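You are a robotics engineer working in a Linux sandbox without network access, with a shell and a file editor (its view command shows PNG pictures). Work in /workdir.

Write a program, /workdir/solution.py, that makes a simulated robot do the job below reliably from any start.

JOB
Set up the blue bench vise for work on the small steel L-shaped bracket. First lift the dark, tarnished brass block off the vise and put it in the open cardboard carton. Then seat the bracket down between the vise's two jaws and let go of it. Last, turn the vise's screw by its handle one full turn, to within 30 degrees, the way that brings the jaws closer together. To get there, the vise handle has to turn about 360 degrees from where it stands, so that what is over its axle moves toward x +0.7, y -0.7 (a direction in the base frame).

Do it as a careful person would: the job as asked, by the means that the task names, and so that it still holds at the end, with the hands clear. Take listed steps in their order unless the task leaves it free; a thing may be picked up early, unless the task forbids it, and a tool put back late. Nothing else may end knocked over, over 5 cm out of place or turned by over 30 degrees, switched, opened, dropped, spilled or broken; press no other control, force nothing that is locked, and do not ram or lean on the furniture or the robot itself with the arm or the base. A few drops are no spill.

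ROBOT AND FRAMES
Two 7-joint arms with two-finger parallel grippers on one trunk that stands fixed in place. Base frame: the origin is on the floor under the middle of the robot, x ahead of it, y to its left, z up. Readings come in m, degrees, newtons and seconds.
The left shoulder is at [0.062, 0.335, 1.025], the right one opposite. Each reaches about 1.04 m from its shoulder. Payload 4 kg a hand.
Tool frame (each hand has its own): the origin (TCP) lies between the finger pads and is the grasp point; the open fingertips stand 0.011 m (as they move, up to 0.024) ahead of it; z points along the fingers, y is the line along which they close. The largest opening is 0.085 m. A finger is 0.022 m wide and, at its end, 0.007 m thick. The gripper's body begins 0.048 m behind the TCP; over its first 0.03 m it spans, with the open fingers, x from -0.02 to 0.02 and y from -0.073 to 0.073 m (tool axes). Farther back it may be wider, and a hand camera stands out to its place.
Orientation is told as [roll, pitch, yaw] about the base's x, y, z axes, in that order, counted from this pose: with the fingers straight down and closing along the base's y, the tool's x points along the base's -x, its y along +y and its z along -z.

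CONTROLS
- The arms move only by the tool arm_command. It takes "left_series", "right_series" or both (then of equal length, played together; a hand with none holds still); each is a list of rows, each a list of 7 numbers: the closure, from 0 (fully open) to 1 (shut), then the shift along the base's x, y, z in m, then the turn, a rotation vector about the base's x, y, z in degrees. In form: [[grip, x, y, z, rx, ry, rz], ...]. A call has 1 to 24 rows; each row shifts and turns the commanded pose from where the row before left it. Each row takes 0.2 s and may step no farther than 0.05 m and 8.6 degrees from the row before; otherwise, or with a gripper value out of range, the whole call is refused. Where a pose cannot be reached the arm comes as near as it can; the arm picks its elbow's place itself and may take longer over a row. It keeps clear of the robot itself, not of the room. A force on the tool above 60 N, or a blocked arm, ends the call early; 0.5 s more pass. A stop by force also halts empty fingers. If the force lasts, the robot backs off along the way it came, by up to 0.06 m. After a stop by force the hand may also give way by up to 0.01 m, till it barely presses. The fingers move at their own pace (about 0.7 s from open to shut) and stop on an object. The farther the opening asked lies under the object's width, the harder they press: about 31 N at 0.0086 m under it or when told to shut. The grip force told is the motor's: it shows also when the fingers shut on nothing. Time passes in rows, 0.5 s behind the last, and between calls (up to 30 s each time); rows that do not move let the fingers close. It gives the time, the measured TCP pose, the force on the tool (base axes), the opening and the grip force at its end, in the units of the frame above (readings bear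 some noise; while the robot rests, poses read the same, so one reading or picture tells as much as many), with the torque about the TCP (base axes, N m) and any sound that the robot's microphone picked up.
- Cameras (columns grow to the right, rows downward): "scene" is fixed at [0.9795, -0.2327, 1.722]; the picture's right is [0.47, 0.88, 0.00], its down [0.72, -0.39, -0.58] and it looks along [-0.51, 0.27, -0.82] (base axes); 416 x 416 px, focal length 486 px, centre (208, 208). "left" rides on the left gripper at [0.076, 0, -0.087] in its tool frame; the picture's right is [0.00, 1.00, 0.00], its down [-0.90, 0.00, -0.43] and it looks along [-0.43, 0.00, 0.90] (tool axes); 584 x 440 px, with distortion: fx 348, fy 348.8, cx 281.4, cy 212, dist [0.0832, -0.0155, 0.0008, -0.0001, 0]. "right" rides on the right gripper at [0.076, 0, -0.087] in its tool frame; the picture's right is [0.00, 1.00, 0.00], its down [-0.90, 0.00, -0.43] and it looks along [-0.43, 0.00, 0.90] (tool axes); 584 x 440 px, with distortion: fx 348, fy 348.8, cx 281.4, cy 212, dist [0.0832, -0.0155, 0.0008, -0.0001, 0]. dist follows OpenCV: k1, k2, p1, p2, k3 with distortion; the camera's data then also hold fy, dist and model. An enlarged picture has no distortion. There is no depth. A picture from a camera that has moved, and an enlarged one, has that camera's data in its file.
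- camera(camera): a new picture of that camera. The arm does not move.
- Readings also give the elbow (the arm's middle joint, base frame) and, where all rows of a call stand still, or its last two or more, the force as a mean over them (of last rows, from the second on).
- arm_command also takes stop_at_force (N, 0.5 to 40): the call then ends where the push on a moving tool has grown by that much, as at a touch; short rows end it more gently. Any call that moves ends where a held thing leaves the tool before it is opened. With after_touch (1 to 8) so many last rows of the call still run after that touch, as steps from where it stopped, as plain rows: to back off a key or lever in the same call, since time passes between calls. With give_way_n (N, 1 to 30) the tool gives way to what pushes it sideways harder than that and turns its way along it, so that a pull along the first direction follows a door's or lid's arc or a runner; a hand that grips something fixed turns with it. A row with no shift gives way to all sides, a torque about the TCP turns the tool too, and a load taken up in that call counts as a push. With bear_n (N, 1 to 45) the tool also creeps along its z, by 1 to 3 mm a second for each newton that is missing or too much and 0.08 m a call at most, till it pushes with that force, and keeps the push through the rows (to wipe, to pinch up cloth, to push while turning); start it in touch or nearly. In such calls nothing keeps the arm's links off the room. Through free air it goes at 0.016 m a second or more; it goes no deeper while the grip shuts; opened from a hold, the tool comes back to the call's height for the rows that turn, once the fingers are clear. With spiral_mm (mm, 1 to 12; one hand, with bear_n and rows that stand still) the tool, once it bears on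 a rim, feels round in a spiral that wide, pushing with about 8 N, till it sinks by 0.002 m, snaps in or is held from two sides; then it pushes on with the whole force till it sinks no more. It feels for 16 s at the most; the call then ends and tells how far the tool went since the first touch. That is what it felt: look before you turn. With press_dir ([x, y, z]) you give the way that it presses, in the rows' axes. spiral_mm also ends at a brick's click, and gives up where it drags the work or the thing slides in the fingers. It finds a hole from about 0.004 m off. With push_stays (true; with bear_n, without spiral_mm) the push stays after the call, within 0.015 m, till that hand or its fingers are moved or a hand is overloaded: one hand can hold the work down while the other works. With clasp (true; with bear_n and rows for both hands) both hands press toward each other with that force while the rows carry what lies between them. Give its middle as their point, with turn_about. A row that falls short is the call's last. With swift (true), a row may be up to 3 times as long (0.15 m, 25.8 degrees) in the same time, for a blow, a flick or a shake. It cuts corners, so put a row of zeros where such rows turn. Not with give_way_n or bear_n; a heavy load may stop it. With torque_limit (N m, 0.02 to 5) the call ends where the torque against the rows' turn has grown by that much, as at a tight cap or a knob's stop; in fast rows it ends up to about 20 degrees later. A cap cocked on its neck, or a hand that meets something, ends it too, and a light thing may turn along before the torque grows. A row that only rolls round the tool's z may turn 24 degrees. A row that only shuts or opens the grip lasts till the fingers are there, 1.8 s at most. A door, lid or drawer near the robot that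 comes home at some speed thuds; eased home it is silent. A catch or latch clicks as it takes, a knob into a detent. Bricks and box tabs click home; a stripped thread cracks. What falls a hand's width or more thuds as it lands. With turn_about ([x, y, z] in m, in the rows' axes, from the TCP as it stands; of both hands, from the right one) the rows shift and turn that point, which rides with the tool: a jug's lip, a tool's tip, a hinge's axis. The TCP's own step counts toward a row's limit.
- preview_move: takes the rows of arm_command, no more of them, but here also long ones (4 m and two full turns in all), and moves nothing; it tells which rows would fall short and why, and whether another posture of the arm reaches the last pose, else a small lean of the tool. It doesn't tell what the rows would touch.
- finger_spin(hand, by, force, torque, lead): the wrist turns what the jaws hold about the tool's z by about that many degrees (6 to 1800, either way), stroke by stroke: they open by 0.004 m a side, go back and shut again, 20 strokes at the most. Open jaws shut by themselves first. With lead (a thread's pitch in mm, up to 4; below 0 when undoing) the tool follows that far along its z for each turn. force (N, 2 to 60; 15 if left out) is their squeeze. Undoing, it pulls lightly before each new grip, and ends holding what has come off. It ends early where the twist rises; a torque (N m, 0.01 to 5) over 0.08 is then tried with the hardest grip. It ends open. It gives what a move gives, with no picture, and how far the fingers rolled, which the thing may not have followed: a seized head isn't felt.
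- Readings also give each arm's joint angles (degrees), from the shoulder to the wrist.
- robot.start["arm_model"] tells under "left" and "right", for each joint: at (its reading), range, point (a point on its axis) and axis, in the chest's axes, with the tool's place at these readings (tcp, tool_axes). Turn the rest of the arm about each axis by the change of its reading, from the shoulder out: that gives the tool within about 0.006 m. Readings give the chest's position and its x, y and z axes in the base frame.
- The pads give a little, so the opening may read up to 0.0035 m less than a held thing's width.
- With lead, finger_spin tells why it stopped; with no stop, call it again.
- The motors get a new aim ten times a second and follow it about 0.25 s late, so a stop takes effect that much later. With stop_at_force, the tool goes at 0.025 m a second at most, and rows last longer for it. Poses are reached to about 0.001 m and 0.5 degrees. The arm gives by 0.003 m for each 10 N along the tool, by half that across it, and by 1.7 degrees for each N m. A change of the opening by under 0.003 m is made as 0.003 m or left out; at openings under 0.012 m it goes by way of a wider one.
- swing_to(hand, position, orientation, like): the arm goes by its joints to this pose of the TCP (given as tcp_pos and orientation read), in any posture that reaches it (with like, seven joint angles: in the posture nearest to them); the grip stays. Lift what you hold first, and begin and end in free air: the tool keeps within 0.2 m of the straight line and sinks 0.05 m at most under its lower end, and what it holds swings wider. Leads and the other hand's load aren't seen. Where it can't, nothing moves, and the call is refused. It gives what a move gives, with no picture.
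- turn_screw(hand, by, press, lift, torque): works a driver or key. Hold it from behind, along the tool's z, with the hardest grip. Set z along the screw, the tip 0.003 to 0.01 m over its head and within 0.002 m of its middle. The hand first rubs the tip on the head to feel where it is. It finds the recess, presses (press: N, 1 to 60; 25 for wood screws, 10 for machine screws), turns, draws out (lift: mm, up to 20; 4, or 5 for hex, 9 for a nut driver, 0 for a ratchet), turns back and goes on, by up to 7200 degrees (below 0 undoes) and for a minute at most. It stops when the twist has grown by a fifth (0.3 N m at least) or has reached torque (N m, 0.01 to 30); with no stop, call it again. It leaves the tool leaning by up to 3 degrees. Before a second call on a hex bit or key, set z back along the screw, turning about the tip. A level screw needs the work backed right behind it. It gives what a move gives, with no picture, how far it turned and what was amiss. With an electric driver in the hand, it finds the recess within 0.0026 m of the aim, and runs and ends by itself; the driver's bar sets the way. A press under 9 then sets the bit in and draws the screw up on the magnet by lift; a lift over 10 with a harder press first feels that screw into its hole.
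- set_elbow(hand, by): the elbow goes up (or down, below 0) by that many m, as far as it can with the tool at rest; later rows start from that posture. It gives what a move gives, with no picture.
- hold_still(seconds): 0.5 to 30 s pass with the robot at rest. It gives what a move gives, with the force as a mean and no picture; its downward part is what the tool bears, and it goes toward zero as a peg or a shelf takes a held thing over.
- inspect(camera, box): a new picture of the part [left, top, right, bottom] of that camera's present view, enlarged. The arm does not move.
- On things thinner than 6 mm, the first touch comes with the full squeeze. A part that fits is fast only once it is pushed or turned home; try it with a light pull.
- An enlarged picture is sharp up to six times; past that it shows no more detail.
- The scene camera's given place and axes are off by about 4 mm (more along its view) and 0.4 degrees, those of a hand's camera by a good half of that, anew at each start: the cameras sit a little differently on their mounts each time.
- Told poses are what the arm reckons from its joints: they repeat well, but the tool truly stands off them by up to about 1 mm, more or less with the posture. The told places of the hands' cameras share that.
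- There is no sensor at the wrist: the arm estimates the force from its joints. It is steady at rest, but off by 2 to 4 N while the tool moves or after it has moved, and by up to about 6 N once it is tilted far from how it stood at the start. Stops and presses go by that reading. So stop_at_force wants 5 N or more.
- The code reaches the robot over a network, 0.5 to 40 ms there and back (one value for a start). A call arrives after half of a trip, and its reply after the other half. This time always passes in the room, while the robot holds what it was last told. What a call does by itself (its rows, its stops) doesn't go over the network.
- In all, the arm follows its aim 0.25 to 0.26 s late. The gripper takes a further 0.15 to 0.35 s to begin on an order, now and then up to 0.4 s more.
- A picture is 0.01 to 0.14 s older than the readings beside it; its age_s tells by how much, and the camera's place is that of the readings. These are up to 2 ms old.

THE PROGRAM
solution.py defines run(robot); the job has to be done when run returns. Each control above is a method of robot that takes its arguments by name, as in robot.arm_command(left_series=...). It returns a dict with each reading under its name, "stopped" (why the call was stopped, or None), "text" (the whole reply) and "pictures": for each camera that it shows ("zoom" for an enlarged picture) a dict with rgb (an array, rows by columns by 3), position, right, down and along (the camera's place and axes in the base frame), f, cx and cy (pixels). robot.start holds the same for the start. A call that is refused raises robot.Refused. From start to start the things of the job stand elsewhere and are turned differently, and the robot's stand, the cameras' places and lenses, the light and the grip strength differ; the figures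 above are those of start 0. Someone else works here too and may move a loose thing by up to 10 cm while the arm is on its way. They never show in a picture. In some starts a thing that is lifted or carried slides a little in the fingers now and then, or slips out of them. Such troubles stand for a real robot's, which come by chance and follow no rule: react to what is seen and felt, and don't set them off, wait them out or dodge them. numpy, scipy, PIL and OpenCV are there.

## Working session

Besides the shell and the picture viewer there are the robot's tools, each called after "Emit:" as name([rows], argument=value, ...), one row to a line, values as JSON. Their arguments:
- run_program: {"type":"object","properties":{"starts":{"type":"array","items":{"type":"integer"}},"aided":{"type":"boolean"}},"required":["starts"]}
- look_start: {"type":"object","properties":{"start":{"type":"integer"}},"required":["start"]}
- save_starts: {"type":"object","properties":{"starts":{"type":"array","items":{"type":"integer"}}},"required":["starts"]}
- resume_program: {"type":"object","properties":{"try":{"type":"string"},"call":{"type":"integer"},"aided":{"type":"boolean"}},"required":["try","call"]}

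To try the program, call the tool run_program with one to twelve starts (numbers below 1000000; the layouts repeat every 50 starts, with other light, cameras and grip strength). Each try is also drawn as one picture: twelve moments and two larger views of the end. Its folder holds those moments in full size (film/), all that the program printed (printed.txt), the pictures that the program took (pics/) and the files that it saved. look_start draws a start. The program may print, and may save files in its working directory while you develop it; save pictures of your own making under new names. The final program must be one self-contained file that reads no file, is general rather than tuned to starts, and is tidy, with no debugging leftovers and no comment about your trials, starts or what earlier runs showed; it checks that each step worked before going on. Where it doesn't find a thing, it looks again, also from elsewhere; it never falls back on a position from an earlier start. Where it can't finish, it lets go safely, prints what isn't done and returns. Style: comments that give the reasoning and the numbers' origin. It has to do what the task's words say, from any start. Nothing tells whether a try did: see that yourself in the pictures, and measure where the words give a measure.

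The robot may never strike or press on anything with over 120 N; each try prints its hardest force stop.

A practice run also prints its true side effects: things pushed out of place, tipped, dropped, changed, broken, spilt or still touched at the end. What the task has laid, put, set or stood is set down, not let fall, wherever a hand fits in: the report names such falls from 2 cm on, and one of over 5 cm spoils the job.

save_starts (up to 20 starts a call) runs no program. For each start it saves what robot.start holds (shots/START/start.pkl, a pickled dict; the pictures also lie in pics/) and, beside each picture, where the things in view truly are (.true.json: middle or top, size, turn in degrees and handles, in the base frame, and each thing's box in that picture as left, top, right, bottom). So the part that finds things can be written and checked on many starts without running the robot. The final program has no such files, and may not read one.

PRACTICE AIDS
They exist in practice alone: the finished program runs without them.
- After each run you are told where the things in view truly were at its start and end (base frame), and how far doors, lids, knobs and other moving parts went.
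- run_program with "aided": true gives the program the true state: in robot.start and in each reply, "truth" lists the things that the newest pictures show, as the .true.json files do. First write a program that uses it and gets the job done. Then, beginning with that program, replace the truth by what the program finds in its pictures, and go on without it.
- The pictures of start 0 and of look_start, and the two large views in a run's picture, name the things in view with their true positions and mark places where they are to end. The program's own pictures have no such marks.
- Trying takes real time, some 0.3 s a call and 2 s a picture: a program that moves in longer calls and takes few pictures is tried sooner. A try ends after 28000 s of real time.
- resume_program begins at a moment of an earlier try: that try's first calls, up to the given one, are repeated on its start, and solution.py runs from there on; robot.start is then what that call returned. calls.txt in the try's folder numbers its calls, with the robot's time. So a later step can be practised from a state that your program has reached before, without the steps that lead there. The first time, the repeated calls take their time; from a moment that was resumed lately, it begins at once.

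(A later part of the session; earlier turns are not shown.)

```bash
cd /workdir; cat src/a_geom.py src/b_shapes.py src/d_plan.py
```

```text
"""Set up the bench vise: the block into the carton, the bracket between the jaws, one turn in.

Each thing is modelled as a few boxes and found by matching the model's edges and colour with the
cameras' pictures. Grasps, placings, viewpoints and paths are searched for among these models. Every
step is followed by a look, and whatever went wrong is done again from what that look shows.
"""
import contextlib
import itertools

import cv2
import numpy as np
from scipy.spatial.transform import Rotation

MM = 0.001
X, Y, Z = np.eye(3)


# ---------------------------------------------------------------- geometry
# A pose is a 4 x 4 matrix; most functions also take stacks of them. A shape is an array of boxes
# (x0, x1, y0, y1, z0, z1, edge radius), and a solid is a pair (pose, shape).

def shape(*boxes):
    """Boxes given in mm, with or without an edge radius."""
    return np.array([(*box, 0)[:7] for box in boxes], float) * MM


def unit(v):
    return v / (np.linalg.norm(v, axis=-1, keepdims=True) + 1e-12)


def shift(v):
    v = np.asarray(v, float)
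    pose = np.tile(np.eye(4), (*v.shape[:-1], 1, 1))
    pose[..., :3, 3] = v
    return pose


def turn(rotvec):
    """Rotation by a rotation vector in degrees."""
    rotvec = np.asarray(rotvec, float)
    pose = shift(np.zeros_like(rotvec))
    pose[..., :3, :3] = Rotation.from_rotvec(rotvec, degrees=True).as_matrix()
    return pose


def turned(pose, rotvec):
    """The pose turned on the spot, about the base's axes."""
    result = turn(rotvec) @ pose
    result[..., :3, 3] = pose[..., :3, 3]
    return result


def inverse(pose):
    result = shift(-np.einsum("...ji,...j->...i", pose[..., :3, :3], pose[..., :3, 3]))
    result[..., :3, :3] = np.swapaxes(pose[..., :3, :3], -1, -2)
    return result


def place_of(pose):
    return pose[..., :3, 3]


def rotvec_between(a, b):
    change = b[..., :3, :3] @ np.swapaxes(a[..., :3, :3], -1, -2)
    return Rotation.from_matrix(change).as_rotvec(degrees=True)


def distance(a, b):
    return np.linalg.norm(place_of(a) - place_of(b), axis=-1)


def angle_between(a, b):
    return np.degrees(np.arccos(np.clip((unit(a) * unit(b)).sum(-1), -1, 1)))


def line(a, b, step, wind=0):
    """Poses from after a up to b, at most step and 8 degrees apart (a row may turn 8.6). The
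    tool's z swings the shortest way, and the tool rolls about it, with wind extra turns."""
    swing = unit(np.cross(a[:3, 2], b[:3, 2])) * angle_between(a[:3, 2], b[:3, 2])
    rest = inverse(turn(swing) @ a) @ b
    roll = np.degrees(np.arctan2(rest[1, 0], rest[0, 0])) + 360 * wind
    count = 1 + int(max(distance(a, b) / step, np.linalg.norm([*swing, roll]) / 8))
    shares = np.arange(1, count + 1)[:, None] / count
    poses = turn(shares * swing) @ a @ turn(shares * roll * Z)
    poses[:, :3, 3] = place_of(a) + shares * (place_of(b) - place_of(a))
    return poses


def apply(pose, points):
    return points @ np.swapaxes(pose[..., :3, :3], -1, -2) + pose[..., None, :3, 3]


def corners(boxes):
    return np.array([c for box in boxes for c in itertools.product(*box[:6].reshape(3, 2))])


def grid(*axes):
    return np.stack(np.meshgrid(*axes, indexing="ij"), -1).reshape(-1, len(axes))


def inside(boxes, points):
    points = points[:, None]
    return ((points > boxes[:, 0:6:2]) & (points < boxes[:, 1:6:2])).all(2).any(1)


def skin(boxes, spacing):
    """Points spread over the faces of a shape, and their normals."""
    points, normals = [], []
    for box, normal in itertools.product(boxes, [X, Y, Z, -X, -Y, -Z]):
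        half = (box[1:6:2] - box[0:6:2]) / 2
        flat = np.where(normal, 0, np.maximum(half - box[6], 0))
        face = grid(*[np.linspace(-h, h, 3 + 2 * int(2 * h / spacing))[1::2] for h in flat])
        face += box[0:6:2] + half + normal * half
        face = face[~inside(boxes, face + 0.1 * MM * normal)]
        points += list(face)
        normals += [normal] * len(face)
    return np.array(points), np.array(normals)


def hidden(eye, points, solids):
    """Which points a solid hides from the eye, or each from its own eye (slab test). The boxes are
    shrunk a little, so that a point on a box's own surface stays visible."""
    result = np.zeros(len(points), bool)
    for pose, boxes in solids:
        start = apply(inverse(pose), eye.reshape(-1, 3))[:, None]
        ray = apply(inverse(pose), points)[:, None] - start + 1e-12
        shrink = 0.2 * MM + 0.4 * boxes[:, 6:]
        a, b = (boxes[:, 0:6:2] + shrink - start) / ray, (boxes[:, 1:6:2] - shrink - start) / ray
        enter, leave = np.minimum(a, b).max(2), np.maximum(a, b).min(2)
        result |= ((enter < leave) & (enter < 1) & (leave > 0)).any(1)
    return result


def gap(boxes, poses, solids, enough=0.007):
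    """Least distance from the shape, at each pose, to the solids; below 0 where they overlap, and
    no more than enough. Two boxes are apart along one of their six axes or their cross products."""
    def middle_and_half(b):
        return (b[:, 1:6:2] + b[:, 0:6:2]) / 2, (b[:, 1:6:2] - b[:, 0:6:2]) / 2

    middle, half = middle_and_half(boxes)
    least = np.full(len(poses), enough)
    for pose, others in solids:
        rows = np.moveaxis((inverse(pose) @ poses)[:, :3], 0, 1)
        centres = rows[..., :3] @ middle.T + rows[..., 3:]
        extents = np.abs(rows[..., :3]) @ half.T
        low, high = centres - extents, centres + extents
        lowest, highest = low.min((1, 2)), high.max((1, 2))
        for centre, size in zip(*middle_and_half(others)):
            start, end = centre - size - enough, centre + size + enough
            if (lowest > end).any() or (highest < start).any():
                continue
            i, j = np.nonzero(((low < end[:, None, None]) & (high > start[:, None, None])).all(0))
            r, own, off = rows[:, i, :3].transpose(0, 2, 1), half[j].T, centres[:, i, j]
            off, a, size = off - centre[:, None], np.abs(r), size[:, None]
            after, before = [1, 2, 0], [2, 0, 1]
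            crossed = (np.abs(off[before, None] * r[after] - off[after, None] * r[before])
                       - size[after, None] * a[before] - size[before, None] * a[after]
                       - own[after] * a[:, before] - own[before] * a[:, after] - 1e-6)
            apart = np.vstack([np.abs(off) - size - extents[:, i, j],
                               np.abs((off[:, None] * r).sum(0)) - own - (size[:, None] * a).sum(0),
                               *crossed / np.sqrt(np.maximum(1 - a ** 2, 1e-9))])
            np.minimum.at(least, i, apart.max(0))
    return least


# ---------------------------------------------------------------- the things and the hand
# Sizes are in mm, measured in calibrated pictures.

# The vise's frame lies on the bench under the middle of the gap; y runs along the screw, away from
# the handle, and z up.
VISE_BODY = shape((-50, 50, 20, 50, 76, 110, 4),       # fixed jaw
                  (-30, 30, 25, 97, 0, 82, 10),        # its pillar
                  (-56, 56, -10, 110, 0, 14, 3))       # base plate
VISE_SLIDE = shape((-50, 50, -48, -20, 76, 110, 4),    # moving jaw
                   (-30, 30, -48, -23, 17, 85, 12),    # its foot
                   (-15, 15, -86, 30, 43, 71, 2))      # the beam, which is the floor of the gap
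PLATE_TOP, BEAM_TOP, PILLAR_TOP, JAW_TOP = 14 * MM, 71 * MM, 82 * MM, 110 * MM
# The crank's frame lies where its bar crosses the axle, with x toward the knob.
AXLE = np.array([0, -100, 33]) * MM
CRANK = shape((-60, 60, -5, 5, -5, 5, 5), (47, 63, -48, -1, -8, 8, 8))
KNOB = np.array([55, -32, 0]) * MM    # where to hold it: the fingertips then miss the bar by 6 mm
KNOB_WIDTH, KNOB_CLEAR = 16 * MM, 40 * MM    # the fingers' opening on it, and to come and go
SCREW_PITCH = 5 * MM

# The carton's frame lies on the bench; those of the block and the bracket in their middles.
CARTON = shape((-62.5, 62.5, -42.5, -39.5, 0, 70), (-62.5, 62.5, 39.5, 42.5, 0, 70),
               (-62.5, -59.5, -39.5, 39.5, 0, 70), (59.5, 62.5, -39.5, 39.5, 0, 70),
               (-59.5, 59.5, -39.5, 39.5, 0, 3))
CARTON_FLOOR, CARTON_TOP = 3 * MM, 70 * MM
BLOCK = shape((-14, 14, -35, 35, -14, 14, 1))
BRACKET = shape((-7, 7, -12.5, 12.5, -12.5, -10.5), (-7, 7, -12.5, -10.5, -10.5, 12.5))
# In the vise's frame, as it is bolted down: the bench, and the cabinets along its back.
FURNITURE = shape((-1500, 1500, -40, 1000, -40, 0), (-1500, 1500, 400, 1000, 0, 800))

OPEN = 85 * MM
PAD_HALF_WIDTH = 11 * MM
FINGER_BOXES = 11    # so many boxes of the hand's shape, up to the knuckles, show in its camera
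HAND_CAMERA = shift([0.076, 0, -0.087]) @ turn(-Y * 25.5)    # looks along its z, with -x down


def crank_poses(vise, angles):
    """A positive angle turns the top of the crank to the right and draws the jaw in."""
    return (vise @ shift(AXLE + np.multiply.outer(angles / 360 * SCREW_PITCH, Y))
            @ turn(np.multiply.outer(angles, Y)))


def knob_places(vise, angles):
    """Poses at the knob that keep the vise's orientation."""
    return crank_poses(vise, angles) @ shift(KNOB) @ turn(np.multiply.outer(-angles, Y))


def fingertip(width):
    """How far the tips stand ahead of the TCP: they swing on 57.5 mm links, 11 mm when open."""
    return (np.sqrt(57.5 ** 2 - (width / 2 / MM - 5.5) ** 2) - 33) * MM


def hand_shape(width, opening=0):
    """The hand in the tool frame, with all that the fingers sweep from width to a wider opening."""
    inner, outer, tip = width / 2 / MM, max(width, opening) / 2 / MM, fingertip(width) / MM
    span = max(66, outer + 31)
    finger = [(-11, 11, inner, outer + 7, tip - 38, tip),                      # pad
              (-7.5, 7.5, inner + 7, outer + 13.5, tip - 44, tip - 5),         # its backing
              (-19.5, 19.5, inner * 0.9, outer + 14, -52, tip - 38),           # inner link
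              (-13.5, 13.5, inner + 14, outer + 31, -52, tip - 44),            # outer link
              (-13.5, 13.5, inner + 14, span, -54, tip - 62)]                  # and its elbow
    mirrored = [(x0, x1, -y1, -y0, z0, z1) for x0, x1, y0, y1, z0, z1 in finger]
    return shape(*finger, *mirrored,
                 (-20, 20, -span, span, -92, -48),                             # knuckles
                 (-40, 40, -42, 42, -300, -88), (-58, -35, -18, 18, -130, -85),    # body, plug
                 (40, 88, -48, 48, -180, -130), (40, 100, -16, 16, -122, -78))     # cameras


class Hold:
    """A way to pinch a thing: along which axis, and which of its boxes. Enough is the share of
    those boxes that should lie between the pads."""

    def __init__(self, boxes, axis, enough):
        self.axis, self.enough = axis, enough
        self.points = np.vstack([grid(*np.linspace(box[0:6:2], box[1:6:2], 9)[1::2].T)
                                 for box in boxes])
        self.middle = self.points.mean(0)
        self.width = np.ptp(corners(boxes) @ axis)
        # 9 mm a side cover the error of sight. 4 mm a side let go, but under 12 mm the gripper
        # goes by way of a wider opening, which a tight place has no room for.
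        self.wide = min(self.width + 18 * MM, OPEN)
        self.loose = max(self.width + 8 * MM, 14 * MM)


# Each of these lies in the same way on every face that can be down; the first is the usual one.
BLOCK_HOLDS = [Hold(BLOCK, X, 0.2), Hold(BLOCK, Z, 0.2), Hold(BLOCK, Y, 0.5)]
BRACKET_HOLDS = [Hold(BRACKET, X, 0.4), Hold(BRACKET[1:], Y, 0.75), Hold(BRACKET[:1], Z, 0.75)]


# ---------------------------------------------------------------- planning
# Every choice is scored by a sum of costs. Each is 0 up to a good value and 1 at its limit, and
# soars past that; so a sum under FEASIBLE has no limit broken by more than a hair.

FEASIBLE = 10
SIDES = {"left": 1, "right": -1}
UPPER_ARM, FOREARM, WRIST_TO_TCP = 0.4208, 0.3143, 0.3095    # from the arm model's joint points
SHOULDER = np.array([0.06, 0.335, 1.025])
STRIDE = 0.025    # of a row in free air: 0.125 m/s
RANDOM = np.random.default_rng(0)


def beyond(value, good, limit):
    share = np.maximum((value - good) / (limit - good), 0)
    return np.minimum(share, 1) ** 2 + 50 * np.maximum(share - 1, 0)


def other_side(side):
    return "left" if side == "right" else "right"


def shoulder(side):
    return SHOULDER * [1, SIDES[side], 1]


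def parked(side):
    """Beside the trunk, out of the other arm's way, with the wrist in the middle of its range."""
    outward = turn(Z * 50 * SIDES[side])
    return shift(shoulder(side)) @ outward @ shift([0.33, 0, 0.2]) @ turn(X * 180)


def strain(side, tools):
    """Cost of these tool poses to the arm, with its elbow up. It spans 0.735 m when straight;
    its wrist bends by 117 degrees at most and rolls by 175."""
    fingers, camera_side = tools[..., :3, 2], tools[..., :3, 0]
    to_wrist = place_of(tools) - WRIST_TO_TCP * fingers - shoulder(side)
    span = np.linalg.norm(to_wrist, axis=-1, keepdims=True)
    out = to_wrist / span
    up = unit(Z - out * out[..., 2:])
    along = np.minimum((UPPER_ARM ** 2 - FOREARM ** 2 + span ** 2) / (2 * span), UPPER_ARM)
    forearm = unit(to_wrist - along * out - np.sqrt(UPPER_ARM ** 2 - along ** 2) * up)
    bend = angle_between(forearm, fingers)
    roll = angle_between(camera_side, unit(np.cross(np.cross(fingers, forearm), fingers)))
    # A wrist that is straight or bent upward flips over on the way.
    droop = (np.cross(forearm, fingers) * np.cross(up, out)).sum(-1)
    return (beyond(span[..., 0], 0.70, 0.73) + beyond(span[..., 0], 0.38, 0.28)
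            + beyond(bend, 100, 114) + beyond(roll, 80, 165) + 2 * beyond(droop, 0.35, -0.35)
            + 0.5 * beyond(angle_between(fingers, -Z), 10, 75))


def detour(a, b):
    """How much two poses differ; 0.25 m count as much as a quarter turn."""
    return 4 * distance(a, b) + np.linalg.norm(rotvec_between(a, b), axis=-1) / 90


def evolve(cost, spread, families=24, brood=60, rounds=40):
    """The genes of least cost. The best of many random draws each found a family, whose children
    scatter the way its best children went, and so follow narrow valleys (as in CMA-ES). Poor
    families die out. A gene whose spread is 0 is a choice, drawn once from 0 to 1."""
    spread = np.array(spread, float)
    size = len(spread)
    genes = np.where(spread > 0, RANDOM.normal(size=(3000, size)) * spread,
                     RANDOM.random((3000, size)))
    costs = cost(genes)
    founders = np.argsort(costs)[:families]
    best, least = genes[founders], costs[founders]
    middle, scatter = best, np.tile(0.5 * np.eye(size), (families, 1, 1))
    for alive in np.geomspace(families, 2, rounds).round().astype(int):
        keep = np.argsort(least)[:alive]
        best, least, middle, scatter = best[keep], least[keep], middle[keep], scatter[keep]
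        steps = RANDOM.normal(size=(alive, brood, size)) @ np.linalg.cholesky(scatter).mT
        genes = middle[:, None] + steps * spread
        costs = cost(genes.reshape(-1, size)).reshape(alive, brood)
        family, order = np.arange(alive), np.argsort(costs)
        better = costs.min(1) < least
        best[better], least[better] = genes[family, order[:, 0]][better], costs.min(1)[better]
        elite = steps[family[:, None], order[:, :brood // 7]]
        middle = middle + elite.mean(1) * spread
        scatter = 0.6 * scatter + 0.4 * elite.mT @ elite / (brood // 7)
    return best[[least.argmin()]]


class Site:
    """A level place on its owner to lay a thing: the thing's middle within room (x, y) of the
    place's, square to it within about skew degrees, behind walls of some height. Afterwards is a
    pick that has to be possible once the thing lies there."""

    def __init__(self, owner, middle, room, skew, walls, afterwards=None):
        self.owner, self.middle, self.room = owner, np.array(middle), np.array(room)
        self.skew, self.walls, self.afterwards = skew, walls, afterwards

    def frame(self):
        return self.owner.pose @ shift(self.middle)

    def spread(self):
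        return [*self.room / 2, 0, self.skew]

    def poses(self, thing, rest, genes):
        """Rest tells which face is down. Genes: x, y, quarter turns, and skew."""
        poses = turn(np.outer(90 * np.floor(4 * genes[:, 2]) + genes[:, 3], Z)) @ thing.rests[rest]
        poses[:, :2, 3] = np.clip(genes[:, :2], -self.room, self.room)
        return self.frame() @ thing.standing(poses)


class Move:
    """One way into a place and out again: the tool's pose there, and the shift out to free air."""

    def __init__(self, side, hold, grasp, tool, way, cost):
        self.side, self.hold, self.grasp = side, hold, grasp    # the tool in the thing's frame
        self.tool, self.way, self.cost = tool, way, cost

    def raised(self):
        return shift(self.way) @ self.tool

    def first(self):
        return Move(self.side, self.hold, self.grasp[0], self.tool[0], self.way[0], self.cost[0])


class Planner:
    """Chooses grasps, placings, viewpoints and paths among the solids of a scene."""
    # Genes: which way round, pitch about the closing line, shift across and along the fingers,
    # two angles of misalignment, and the slant of the way out.
    PICK = [0, 35, 8 * MM, 6 * MM, 3, 3, 0.4]
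    # Genes after those of the site: which face is down, two angles of tilt, and the slant.
    PLACE = [0, 7, 7, 0.4]

    def __init__(self, scene, arms):
        self.scene, self.arms = scene, arms
        self.failures = []    # tool poses at which something went wrong

    def solids(self, side, without=None):
        """All that this hand has to keep clear of."""
        idle_hand = parked(other_side(side)), shape((-100, 140, -120, 120, -400, 50))
        vise = self.scene.vise.pose
        furniture = [] if vise is None else [(vise, FURNITURE)]
        return self.scene.solids(without) + [idle_hand] + furniture

    def change_of_hands(self, side):
        return 0.4 * (self.arms.active == other_side(side))

    def repetition(self, tools):
        """What went wrong once is better tried in another way, by some 15 degrees or more."""
        return sum(np.exp(-(detour(failure, tools) / 0.17) ** 2) for failure in self.failures)

    def access(self, side, thing, hold, grasp, tool, slant, rise, opening, slack=0.0):
        """The way out is straight up, or slanted toward the fingers' own line."""
        slant = np.clip(slant, 0, 1)[:, None]
        way = unit((1 - slant) * Z - slant * tool[:, :3, 2])
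        way *= rise / np.maximum(way[:, 2:], 0.5)
        hand, solids = hand_shape(hold.width, opening), self.solids(side, thing)
        cost = strain(side, tool) + strain(side, shift(way) @ tool) + 0.5 * slant[:, 0]
        cost += self.scene.clutter.cost(apply(tool, corners(hand)))
        cost += self.repetition(tool) + self.repetition(shift(way) @ tool)

        def least_gap(boxes, poses, shares):
            steps = np.vstack([shift(way * share) @ poses for share in shares])
            return gap(boxes, steps, solids).reshape(len(shares), -1).min(0)

        # The thing itself is meant to touch the floor, so its way is checked from just above it.
        least = np.minimum(least_gap(hand, tool, (0, 0.3, 0.65)),
                           least_gap(thing.boxes, tool @ inverse(grasp), (0.12, 0.5)) + slack)
        return Move(side, hold, grasp, tool, way, cost + 2 * beyond(least, 6 * MM, 1 * MM))

    def reach_for(self, side, thing, hold, grasp, tool, slant):
        # Slack: a thing may well lie against something before it is picked up.
        return self.access(side, thing, hold, grasp, tool, slant, 0.06, hold.wide, slack=5 * MM)

    def pick(self, side, thing, hold, poses, genes):
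        """The grasps that these genes stand for. A good one has much of the thing between the
        pads, and clears it on the way in."""
        closing = np.where(genes[:, :1] > 0.5, hold.axis, -hold.axis)
        fingers = unit(np.cross(closing, np.cross(closing, poses[..., 2, :3] + 1e-4)))
        tip = fingertip(hold.width)
        grasp = shift(np.tile(hold.middle, (len(genes), 1)))
        grasp[:, :3, :3] = np.stack([np.cross(closing, fingers), closing, fingers], 2)
        grasp = grasp @ turn(np.outer(genes[:, 1], Y))
        grasp = grasp @ shift(np.outer(genes[:, 2], X) + np.outer(genes[:, 3] - tip, Z))
        # The closing pads square the thing up, so at the end of its reach the hand may come askew.
        tool = poses @ grasp @ turn(np.outer(genes[:, 4], X) + np.outer(genes[:, 5], Z))
        move = self.reach_for(side, thing, hold, grasp, tool, genes[:, 6])
        move.cost += 4 * beyond(np.hypot(genes[:, 4], genes[:, 5]), 0, 13)

        x, _, z = apply(inverse(grasp), hold.points).T
        depth = np.minimum(PAD_HALF_WIDTH - np.abs(x), tip - z)
        between = np.clip(0.5 + depth / (6 * MM), 0, 1).mean(0)
        move.cost += 2 * beyond(between / hold.enough, 1, 0.4) + beyond(depth.max(0), 6 * MM, 0)
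        move.cost += beyond(np.abs(genes[:, 2]), 0, 30 * MM)    # off its middle, a thing twists
        to_thing = gap(hand_shape(hold.wide), inverse(poses) @ tool, [(np.eye(4), thing.boxes)])
        move.cost += 2 * beyond(to_thing, 5 * MM, 2 * MM)
        # The last look at the thing is from the start of the way in.
        move.cost += 1.5 * hidden(place_of(move.raised() @ HAND_CAMERA),
                                  place_of(tool @ inverse(grasp)), self.scene.others(thing))
        return move

    def place(self, side, thing, hold, grasp, site, genes):
        """A thing set down at a tilt of up to 22 degrees rocks flat: that is half of what would
        tip the block or the bracket over."""
        rest = (genes[:, 4] * len(thing.rest_costs)).astype(int)
        poses = site.poses(thing, rest, genes)
        tilt = np.c_[genes[:, 5:7], np.zeros(len(genes))]
        tilted = thing.standing(turned(poses, tilt), site.frame()[2, 3])
        rise = max(site.walls + 0.02, 0.06)
        move = self.access(side, thing, hold, grasp, tilted @ grasp, genes[:, 7], rise, hold.loose)
        move.cost += 0.5 * beyond(np.abs(genes[:, :2]), 0, site.room).sum(1)
        move.cost += thing.rest_costs[rest] + 2 * beyond(np.linalg.norm(tilt, axis=1), 0, 22)
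        move.cost += beyond(tilted[:, 2, 3] - poses[:, 2, 3], 0, 9 * MM)
        # Room to the walls allows for a slide in the fingers.
        room = gap(thing.boxes, shift(Z * 12 * MM) @ poses, self.solids(side, thing), 12 * MM)
        move.cost += 1.5 * beyond(room, 12 * MM, 1.5 * MM)
        move.cost += self.scene.clutter.cost(apply(poses, np.r_[thing.corners, thing.corners / 3]))
        if pick := site.afterwards:
            grasp = np.tile(pick.grasp, (len(genes), 1, 1))
            move.cost += self.reach_for(pick.side, thing, pick.hold, grasp, poses @ grasp,
                                        np.zeros(len(genes))).cost
        return move

    def best_placing(self, site):
        """The best placing of the load as it is held; of like ones, the nearest."""
        side, load = self.arms.active, self.arms.load
        now = self.arms.pose(side)

        def placing(genes):
            grasp = np.tile(load.grasp, (len(genes), 1, 1))
            return self.place(side, load.thing, load.hold, grasp, site, genes)

        def cost(genes):
            move = placing(genes)
            return move.cost + detour(now, move.raised())

        return placing(evolve(cost, site.spread() + self.PLACE)).first()

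    def best_transfer(self, thing, site, source=None, rest=0):
        """The best pick and placing, from where the thing lies, or from anywhere on a source site
        with a given face down. The less it has to be moved and turned to get there, the better."""
        first, second = len(self.PICK), len(self.PICK) + len(site.spread() + self.PLACE)

        def transfer(genes, side, hold):
            poses = source.poses(thing, rest, genes[:, second:]) if source else thing.pose
            pick = self.pick(side, thing, hold, poses, genes)
            place = self.place(side, thing, hold, pick.grasp, site, genes[:, first:])
            return pick.cost + place.cost + 1.5 * detour(thing.pose, poses), pick, place

        spread = self.PICK + site.spread() + self.PLACE + (source.spread() if source else [])
        lying = thing.rests[rest] if source else thing.pose
        plans = []
        for side, hold in itertools.product(SIDES, thing.holds):
            if abs(lying[2, :3] @ hold.axis) < 0.75:    # the pads can't close from top and bottom
                genes = evolve(lambda g: transfer(g, side, hold)[0], spread)
                cost, pick, place = transfer(genes, side, hold)
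                plans.append((cost[0] + self.change_of_hands(side), pick.first(), place.first()))
        return min(plans, key=lambda plan: plan[0])[1:]

    def free_air(self, side, tools):
        """Cost of passing near things: 25 mm cover what a moving arm cuts off its corners."""
        hand, load = self.arms.shape(side), self.arms.load
        room = gap(hand, tools, self.solids(side, load and load.thing), enough=25 * MM)
        return (2 * beyond(room, 25 * MM, 4 * MM)
                + self.scene.clutter.cost(apply(tools, corners(hand)) - Z * 15 * MM))

    def over_floor(self, tools):
        """A load stays over the bench, where it could be picked up again if it fell."""
        if not self.arms.load:
            return 0
        return 2 * beyond((inverse(self.scene.vise.pose) @ tools)[:, 1, 3], 0, -0.1)

    def best_view(self, thing, points, away, direction):
        """The hand and tool pose whose camera shows these points of a thing best, from about that
        far away and in about that direction."""
        target, load = points.mean(0), self.arms.load
        # The target sits above the picture's middle, clear of the fingers and their load.
        offset = np.array([-0.35 if load else -0.1, 0, -1])

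        def viewing(genes):
            cameras = shift(target) @ turn(np.c_[genes[:, :2], np.zeros(len(genes))])
            cameras = cameras @ turn(np.outer(genes[:, 2], Z)) @ turn(X * 180)
            return cameras @ shift(np.outer(away + genes[:, 3], offset))

        def cost(genes, side):
            cameras = viewing(genes)
            tools = cameras @ inverse(HAND_CAMERA)
            unseen = hidden(np.repeat(place_of(cameras), len(points), 0),
                            np.tile(points, (len(genes), 1)), self.scene.others(thing))
            return (2 * strain(side, tools) + self.free_air(side, tools) + self.over_floor(tools)
                    + 2 * beyond(angle_between(target - place_of(cameras), direction), 0, 60)
                    + beyond(np.abs(genes[:, 3]), 0, away / 2) + self.repetition(tools)
                    + 0.1 * detour(self.arms.pose(side), tools) + self.change_of_hands(side)
                    + 5 * unseen.reshape(len(genes), -1).mean(1))

        found = [(side, evolve(lambda g: cost(g, side), [25, 25, 90, away / 5], 6, 40, 15))
                 for side in ([self.arms.active] if load else SIDES)]
        side, genes = min(found, key=lambda pair: cost(pair[1], pair[0])[0])
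        return side, viewing(genes)[0] @ inverse(HAND_CAMERA)

    def paths(self, side, start, goal):
        """Ways from start to goal, best first, each with its cost of passing near things. They
        run straight, or higher, or drawn in toward the shoulder, and roll either way round."""
        top = max(start[2, 3], goal[2, 3])
        ways = []
        for wind, lift, level, draw in itertools.product(
                (0, -1, 1), (0, 0.02, 0.05, 0.1, 0.18), (False, True), (0, 0.06, 0.15)):
            a, b = (shift(Z * (lift + level * (top - end[2, 3]))
                          + draw * unit((shoulder(side) - place_of(end)) * [1, 1, 0])) @ end
                    for end in (start, goal))
            # The pause at each corner lets the arm, which lags by a row, get there.
            poses = np.vstack([line(start, a, STRIDE), a[None], line(a, b, STRIDE, wind), b[None],
                               line(b, goal, STRIDE)])
            near = self.free_air(side, poses)
            cost = near + strain(side, poses) + self.over_floor(poses)
            ways.append((cost.max() + 2 * cost.mean() + 0.05 * len(poses), near.max(), poses))
        return [way[1:] for way in sorted(ways, key=lambda way: way[0])]

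    def best_cranking(self, side, angles):
        """The tool pose that holds the knob, relative to the knob's place. The tool keeps its
        orientation while the knob turns between the pads, and leans to stay clear of the bar."""
        hand = hand_shape(KNOB_WIDTH, KNOB_CLEAR)
        vise = self.scene.vise.pose
        swept = (vise @ shift(AXLE), shape((-60, 60, -5, 5, -60, 60)))
        solids = self.solids(side, self.scene.crank) + [swept]
        leans = grid(np.arange(-40, 41, 5), np.arange(-25, 26, 5))    # sideways, and to the front
        # The pads' middle lies 5 mm ahead of the TCP.
        holds = (turn(np.outer(leans[:, 0], Y)) @ turn(np.outer(230 + leans[:, 1], X))
                 @ turn(-90 * Z) @ shift(-5 * MM * Z))
        costs = [strain(side, tools) + 2 * beyond(gap(hand, tools, solids), 6 * MM, 2 * MM)
                 + self.scene.clutter.cost(apply(tools, corners(hand)))
                 for tools in knob_places(vise, angles)[:, None] @ holds]
        cost = np.max(costs, 0) + beyond(np.abs(leans), 0, np.array([45, 30])).sum(1)
        return cost.min() + self.change_of_hands(side), side, holds[cost.argmin()]
```

```bash
cd /workdir; cat src/e_arms.py src/g_job.py
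```

```text
# ---------------------------------------------------------------- the robot

DOWN = np.diag([-1, 1, -1])    # the tool's axes at the orientation (0, 0, 0)
PARKED_JOINTS = np.array([-50, 4, 0, 70, 0, 106, 0])    # of either arm, with the elbow straight up


class Failed(Exception):
    """A step did not work; whoever catches this looks again and has another go."""


class Lost(Failed):
    """The thing is no longer between the fingers."""


class Load:
    """A thing in the fingers. The grasp is the tool's pose in the thing's frame."""

    def __init__(self, thing, hold, grasp):
        self.thing, self.hold, self.grasp = thing, hold, grasp


class Arms:
    """The robot's controls in terms of poses. One hand works at a time."""

    def __init__(self, robot):
        self.robot, self.readings = robot, robot.start
        self.closure = dict.fromkeys(SIDES, 0.0)
        self.active = None    # the hand that is away from its parking place
        self.load = None      # what that hand holds
        self.mount_error = {side: mount_error(View(robot.start["pictures"][side]), self.pose(side))
                            for side in SIDES}

    def pose(self, side):
        pose = shift(self.readings[side + "_tcp_pos"])
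        angles = Rotation.from_euler("xyz", self.readings[side + "_orientation"], degrees=True)
        pose[:3, :3] = angles.as_matrix() @ DOWN
        return pose

    def width(self, side):
        return float(np.clip(self.readings[side + "_gripper_width"], 0, OPEN))

    def shape(self, side):
        """The hand with its load, in the tool frame."""
        hand = hand_shape(self.width(side))
        if not self.load:
            return hand
        points = apply(inverse(self.load.grasp), self.load.thing.corners)
        return np.vstack([hand, np.r_[np.c_[points.min(0), points.max(0)].ravel(), 0]])

    def rows(self, side, poses):
        poses = np.vstack([self.pose(side)[None], poses])
        return np.c_[np.full(len(poses) - 1, self.closure[side]), np.diff(place_of(poses), axis=0),
                     rotvec_between(poses[:-1], poses[1:])].tolist()

    def reaches(self, side, poses):
        # A preview takes 24 rows at most, but long ones.
        picked = np.unique(np.linspace(0, len(poses) - 1, 24).round().astype(int))
        reply = self.robot.preview_move(**{side + "_series": self.rows(side, poses[picked])})
        return "fall short" not in reply["text"]

    def follow(self, side, poses, **guard):
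        """Move through the poses. Tells whether something stopped the hand."""
        rows = self.rows(side, poses)
        for i in range(0, len(rows), 24):
            self.readings = self.robot.arm_command(**{side + "_series": rows[i:i + 24]}, **guard)
            self.check_load(side)
            if self.readings["stopped"]:
                return True
        return False

    def check_load(self, side):
        """The thinnest hold is 2 mm; empty fingers read 0."""
        if not self.load:
            return
        thing = self.load.thing
        thing.pose = self.pose(side) @ inverse(self.load.grasp)
        if "left the" in (self.readings["stopped"] or "") or self.width(side) < 0.6 * MM:
            self.load = None
            raise Lost(f"the {thing.name} slipped out of the fingers")

    def go(self, side, goal, step=STRIDE, **guard):
        return self.follow(side, line(self.pose(side), goal, step), **guard)

    def wound(self, side):
        """The arm has a joint to spare, and moves near the shoulder wind its first three up: the
        first toward its end at 175 degrees, the second over backward. The elbow then sinks."""
        first, second, third = self.readings[side + "_joint angles"][:3]
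        return abs(first) > 140 or second < -10 or abs(third) > 85

    def unwind(self, side):
        """Swing to the parking place, in the middle of the joints' ranges. If that is refused,
        the arm goes on as it stands."""
        off = np.abs(self.readings[side + "_joint angles"] - PARKED_JOINTS).max()
        if off > 25 or distance(self.pose(side), parked(side)) > 0.02:
            angles = Rotation.from_matrix(parked(side)[:3, :3] @ DOWN).as_euler("xyz", degrees=True)
            with contextlib.suppress(self.robot.Refused):
                self.readings = self.robot.swing_to(
                    hand=side, position=place_of(parked(side)).tolist(),
                    orientation=angles.tolist(), like=PARKED_JOINTS.tolist())
            self.check_load(side)

    def open_to(self, side, width):
        closure = 1 - width / OPEN
        if closure != self.closure[side]:
            self.closure[side] = closure
            self.follow(side, self.pose(side)[None])

    def view(self, camera, box=None):
        if box is None:
            reply = self.robot.camera(camera=camera)
        else:
            reply = self.robot.inspect(camera=camera, box=box)
        picture, = reply["pictures"].values()
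        if camera not in SIDES:
            return View(picture)
        tool = self.pose(camera)
        cover = [(tool, hand_shape(self.width(camera))[:FINGER_BOXES])]
        if self.load:
            cover.append((self.load.thing.pose, self.load.thing.boxes))
        return View(picture, tool[:3, :3] @ self.mount_error[camera], cover)


# ---------------------------------------------------------------- the job

TOUCH = 7          # N: the force reading wanders by up to 4 N while the arm moves
REACHED = 3 * MM   # a free hand ends up to 2 mm from its goal


class GivenUp(Exception):
    """Every way has been tried."""


class Job:
    def __init__(self, robot):
        self.arms = Arms(robot)
        self.scene = Scene(self.arms)
        self.planner = Planner(self.scene, self.arms)

    # Moving about

    def cross(self, side, goal):
        """Through free air, with whatever the hand holds. Tells whether the hand got there."""
        arms = self.arms
        for near, poses in self.planner.paths(side, arms.pose(side), goal)[:6]:
            if arms.reaches(side, poses):
                # Where it may brush something the hand goes guarded, which also makes it slow.
                arms.follow(side, poses, **({"stop_at_force": 15} if near > 2 else {}))
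                break
        now = arms.pose(side)
        return distance(now, goal) < 8 * MM and np.linalg.norm(rotvec_between(now, goal)) < 5

    def travel(self, side, goal):
        """The other hand makes room first. An arm that is wound up, or falls short, starts afresh
        from its parking place."""
        if self.arms.active and (self.arms.active != side or self.arms.wound(side)):
            self.park()
        for _ in range(2):
            self.arms.active = side
            if self.cross(side, goal):
                return
            self.park()
        self.planner.failures.append(goal)
        raise Failed("the arm did not get where it was sent")

    def park(self):
        arms, side = self.arms, self.arms.active
        if not self.cross(side, parked(side)):
            # A swing sinks by 0.05 m at the most, so from 1.15 m it clears all on the bench.
            self.withdraw(side, Z * max(1.15 - arms.pose(side)[2, 3], 0))
        arms.unwind(side)
        if not arms.load:
            arms.active = None

    def advance(self, side, goal, step=5 * MM):
        """Guarded, so slowly. Tells whether the hand got there."""
        self.arms.go(side, goal, step, stop_at_force=TOUCH)
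        return distance(self.arms.pose(side), goal) < REACHED

    def withdraw(self, side, way):
        self.arms.go(side, shift(way) @ self.arms.pose(side), 10 * MM, stop_at_force=20)

    def recover(self, trouble):
        """An empty hand rises until it has room to open."""
        print(f"Trying again: {trouble}.")
        arms, side = self.arms, self.arms.active
        if side and not arms.load:
            for _ in range(4):
                if gap(hand_shape(0, OPEN), arms.pose(side)[None], self.scene.solids())[0] < 5 * MM:
                    self.withdraw(side, 0.03 * Z)
            arms.open_to(side, OPEN)

    # Looking

    def locate(self, thing):
        """Find the thing with a hand's camera: where it was last, else where the scene camera sees
        it, else along the bench; from above at first, then from other sides."""
        arms, scene = self.arms, self.scene
        last = [] if thing.pose is None else [thing.pose]
        near = 0.33 if arms.load else 0.27

        def leads():
            yield from ((pose, near, -Z) for pose in last)
            if arms.active and not arms.load:
                self.park()    # out of the scene camera's view
            if scene.find(thing, "scene"):
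                yield thing.pose, near, -Z
            for direction in (-Z, *RANDOM.normal(size=(3, 3)) * [0.4, 0.4, 0] - Z):
                for pose in last + scene.places_to_search(thing):
                    yield pose, 0.35, direction

        for pose, away, direction in leads():
            side, tool = self.planner.best_view(thing, apply(pose, thing.corners), away, direction)
            try:
                self.travel(side, tool)
            except Lost:
                raise
            except Failed as trouble:
                print(f"Looking on: {trouble}.")
                continue
            if scene.find(thing, side):
                return
            thing.upset = bool(last and thing.holds)
        raise GivenUp(f"the {thing.name} can't be found")

    def check_site(self, site):
        """The vise's place is only touched up; the carton is loose and may have been moved."""
        scene = self.scene
        if site is scene.in_vise:
            scene.confirm(scene.vise)
        elif site is scene.in_carton and not scene.confirm(scene.carton):
            self.locate(scene.carton)

    # Picking up and laying down

    def pick_up(self, thing, pick):
        arms, side, planned = self.arms, pick.side, thing.pose
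        self.travel(side, pick.raised())
        # The plan stands if the thing is off by no more than some 10 mm and 5 degrees.
        if not self.scene.find(thing, side) or detour(planned, thing.pose) > 0.1:
            self.planner.failures.append(pick.raised())
            raise Failed(f"the {thing.name} does not lie as it seemed to")
        tool = thing.pose @ inverse(planned) @ pick.tool
        arms.open_to(side, pick.hold.wide)
        arms.go(side, shift(pick.way) @ tool)
        if not self.advance(side, tool):
            self.back_out(pick, f"the hand met something on its way to the {thing.name}")
        arms.open_to(side, 0)
        if abs(arms.width(side) - pick.hold.width) > min(5 * MM, 0.75 * pick.hold.width):
            arms.open_to(side, max(pick.hold.wide, arms.width(side) + 8 * MM))
            self.back_out(pick, f"the fingers did not close on the {thing.name} as planned")
        arms.load, thing.laid = Load(thing, pick.hold, pick.grasp), None
        self.withdraw(side, pick.way)

    def back_out(self, move, why):
        self.planner.failures.append(move.tool)
        self.arms.go(move.side, move.raised(), 10 * MM, stop_at_force=20)
        raise Failed(why)

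    def set_down(self, place):
        """Lower the load until it touches, and let go only then. It may have slid in the fingers
        by a centimetre or so; a touch much earlier is on a jaw or a wall."""
        arms, side = self.arms, place.side
        arms.go(side, place.raised())
        # The last stretch is straight down, in short rows for a gentle stop.
        missed = (self.advance(side, shift(place.way * 0.1) @ place.tool)
                  and self.advance(side, shift(-15 * MM * Z) @ place.tool, 1.5 * MM))
        if missed or arms.pose(side)[2, 3] > place.tool[2, 3] + 18 * MM:
            self.back_out(place, f"the {arms.load.thing.name} did not touch down where it should")
        self.let_go(place.way)

    def let_go(self, way):
        arms, side = self.arms, self.arms.active
        load, arms.load = arms.load, None
        load.thing.upset, load.thing.laid = False, load.thing.pose
        arms.open_to(side, load.hold.loose)
        self.withdraw(side, way)
        arms.open_to(side, OPEN)

    def lay_down(self, place, site):
        """Over the site, look at it afresh, as it may have been moved, and plan anew; go down once
        that plan starts where the hand is. Tells whether it got done."""
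        side = place.side
        for _ in range(6):
            try:
                self.travel(side, place.raised())
                self.scene.look(side)
                self.check_site(site)
                place = self.planner.best_placing(site)
                if place.cost > FEASIBLE:
                    break
                if detour(self.arms.pose(side), place.raised()) < 0.25:    # 25 mm and 14 degrees
                    self.set_down(place)
                    return True
            except Lost:
                raise
            except Failed as trouble:
                self.recover(trouble)
                place = self.planner.best_placing(site)
        return False

    def lay_aside(self):
        bench = self.scene.bench()
        if not self.lay_down(self.planner.best_placing(bench), bench):
            raise GivenUp(f"there is no place for the {self.arms.load.thing.name}")

    def plan(self, thing, site):
        """The grasp that can pick the thing up may not fit into the site. Then it goes to a spot
        on the bench first, from which either hand takes it the better way."""
        def cost(plan):
            return sum(move.cost for move in plan)

        best, target = self.planner.best_transfer(thing, site), site
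        least = cost(best) - 2    # each lift is a chance to drop it, so a second one must pay well
        for rest in range(len(thing.rest_costs)):
            if least > 3:
                second = self.planner.best_transfer(thing, site, self.scene.bench(), rest)
                bench = self.scene.bench(afterwards=second[0])
                first = self.planner.best_transfer(thing, bench)
                if max(cost(first), cost(second)) < least:
                    best, target, least = first, bench, max(cost(first), cost(second))
        return *best, target

    def check_neighbours(self, thing):
        """A thing that fell may have knocked others aside."""
        for other in (self.scene.carton, self.scene.block, self.scene.bracket):
            near = other.pose is not None and 0 < distance(other.pose, thing.pose) < 0.15
            if near and not self.scene.find(other, self.arms.active):
                self.locate(other)

    def in_place(self, thing, site):
        if self.scene.lies_in(thing, site):
            self.check_site(site)
        return self.scene.lies_in(thing, site)

    def bring(self, thing, site):
        """Look, and move the thing, until a look shows it in the site. If it only fell in there,
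        it is taken up and set down properly."""
        nearby = False    # whether the hand's camera should show it from where it is
        fell = False
        for _ in range(16):
            try:
                if not (nearby and self.arms.active and self.scene.find(thing, self.arms.active)):
                    self.locate(thing)
                nearby = True
                if fell:
                    self.check_neighbours(thing)
                elif self.in_place(thing, site):
                    return
                fell = False
                pick, place, target = self.plan(thing, site)
                if pick.cost > FEASIBLE:
                    nearby = False
                    raise Failed(f"no grasp reaches the {thing.name}")
                self.pick_up(thing, pick)
                if not self.lay_down(place, target):
                    self.lay_aside()
            except Failed as trouble:
                fell, thing.upset = isinstance(trouble, Lost), True
                self.recover(trouble)
        raise GivenUp(f"the {thing.name} could not be put in its place")

    # The screw

    def read_crank(self, expected, doubt):
        """From above, a level crank looks like one 15 degrees off; so look from the front."""
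        vise = self.scene.vise.pose
        points = place_of(knob_places(vise, np.arange(0, 360, 90)))
        for aside in (0, 0.3, -0.3, 0.6, -0.6):
            try:
                self.travel(*self.planner.best_view(self.scene.crank, points, 0.25,
                                                    vise[:3, :3] @ [aside, 0.8, -1]))
            except Failed as trouble:
                print(f"Looking on: {trouble}.")
                continue
            angle = self.scene.find_crank(self.arms.active, expected, doubt)
            if angle is not None:
                return angle
        raise GivenUp("the crank can't be made out")

    def turn_screw(self):
        """The hand counts the turn as it leads the knob round; the camera checks where it ends."""
        angle, goal = self.read_crank(0, 180), None
        for _ in range(8):
            end = angle + 360 if goal is None else goal
            try:
                holding = self.take_knob(angle, end)
                goal = end
                angle = self.lead_knob(holding, angle, goal)
            except Failed as trouble:
                self.recover(trouble)
            # Until the hand has had the knob, it may be at the other end of the bar.
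            angle = self.read_crank(angle, 180 if goal is None else 90)
            if goal is not None and abs(goal - angle) < 15:
                return
        raise GivenUp("the screw could not be turned all the way")

    def take_knob(self, angle, goal):
        arms, vise = self.arms, self.scene.vise.pose
        _, side, holding = min(self.planner.best_cranking(side, np.linspace(angle, goal, 13))
                               for side in SIDES)
        tool = knob_places(vise, angle) @ holding
        self.travel(side, tool @ shift(-0.06 * Z))
        arms.open_to(side, KNOB_CLEAR)
        if self.advance(side, tool):
            arms.open_to(side, 0)
            if self.has_knob():
                return holding
        self.leave_knob()
        raise Failed("the fingers did not get hold of the knob")

    def has_knob(self):
        return abs(self.arms.width(self.arms.active) - KNOB_WIDTH) < 3.5 * MM

    def lead_knob(self, holding, angle, goal):
        """Gives the angle up to which the hand surely had the knob. The screw takes under 20 N at
        the knob; twice that means a jam."""
        arms, vise = self.arms, self.scene.vise.pose
        while angle != goal:
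            end = np.clip(goal, angle - 60, angle + 60)
            poses = knob_places(vise, np.linspace(angle, end, 13)[1:]) @ holding
            if arms.follow(arms.active, poses, stop_at_force=35) or not self.has_knob():
                break
            angle = end
        self.scene.crank.pose = crank_poses(vise, angle)
        self.leave_knob()
        return angle

    def leave_knob(self):
        arms, side = self.arms, self.arms.active
        arms.open_to(side, KNOB_CLEAR)
        self.withdraw(side, -0.06 * arms.pose(side)[:3, 2])
        arms.open_to(side, OPEN)

    # All of it

    def survey(self):
        """Each thing is an obstacle while the others are handled, so the small ones are looked for
        already, if only in passing."""
        arms, scene = self.arms, self.scene
        if scene.find(scene.vise, "scene"):
            scene.find(scene.carton, "scene")
        for arms.active in SIDES:
            self.park()
        scene.look("scene")
        scene.map_clutter()
        for thing in (scene.vise, scene.carton):
            self.locate(thing)
            for small in (scene.block, scene.bracket):
                if small.pose is None:
                    scene.find(small, arms.active)

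    def finish(self):
        """Whatever happened, leave nothing in the fingers and take the hand away."""
        arms = self.arms
        regardless = contextlib.suppress(Failed, GivenUp, arms.robot.Refused)
        with regardless:
            if arms.load:
                self.lay_aside()
        with regardless:
            if arms.load:    # there is no place for it: straight down until it touches
                self.advance(arms.active, shift(-0.3 * Z) @ arms.pose(arms.active))
                self.let_go(0.06 * Z)
        with regardless:
            if arms.active:
                self.park()


def run(robot):
    job = Job(robot)
    scene = job.scene
    steps = {"find the vise and the carton": job.survey,
             "put the block in the carton": lambda: job.bring(scene.block, scene.in_carton),
             "seat the bracket in the vise": lambda: job.bring(scene.bracket, scene.in_vise),
             "turn the screw": job.turn_screw}
    for done, step in enumerate(steps.values()):
        try:
            step()
        except (GivenUp, Failed, robot.Refused) as trouble:
            print(f"Stopped: {trouble}. Not done: {'; '.join(list(steps)[done:])}.")
            break
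    else:
        print("Done: the block is in the carton, the bracket in the vise, and the screw turned.")
    job.finish()
```

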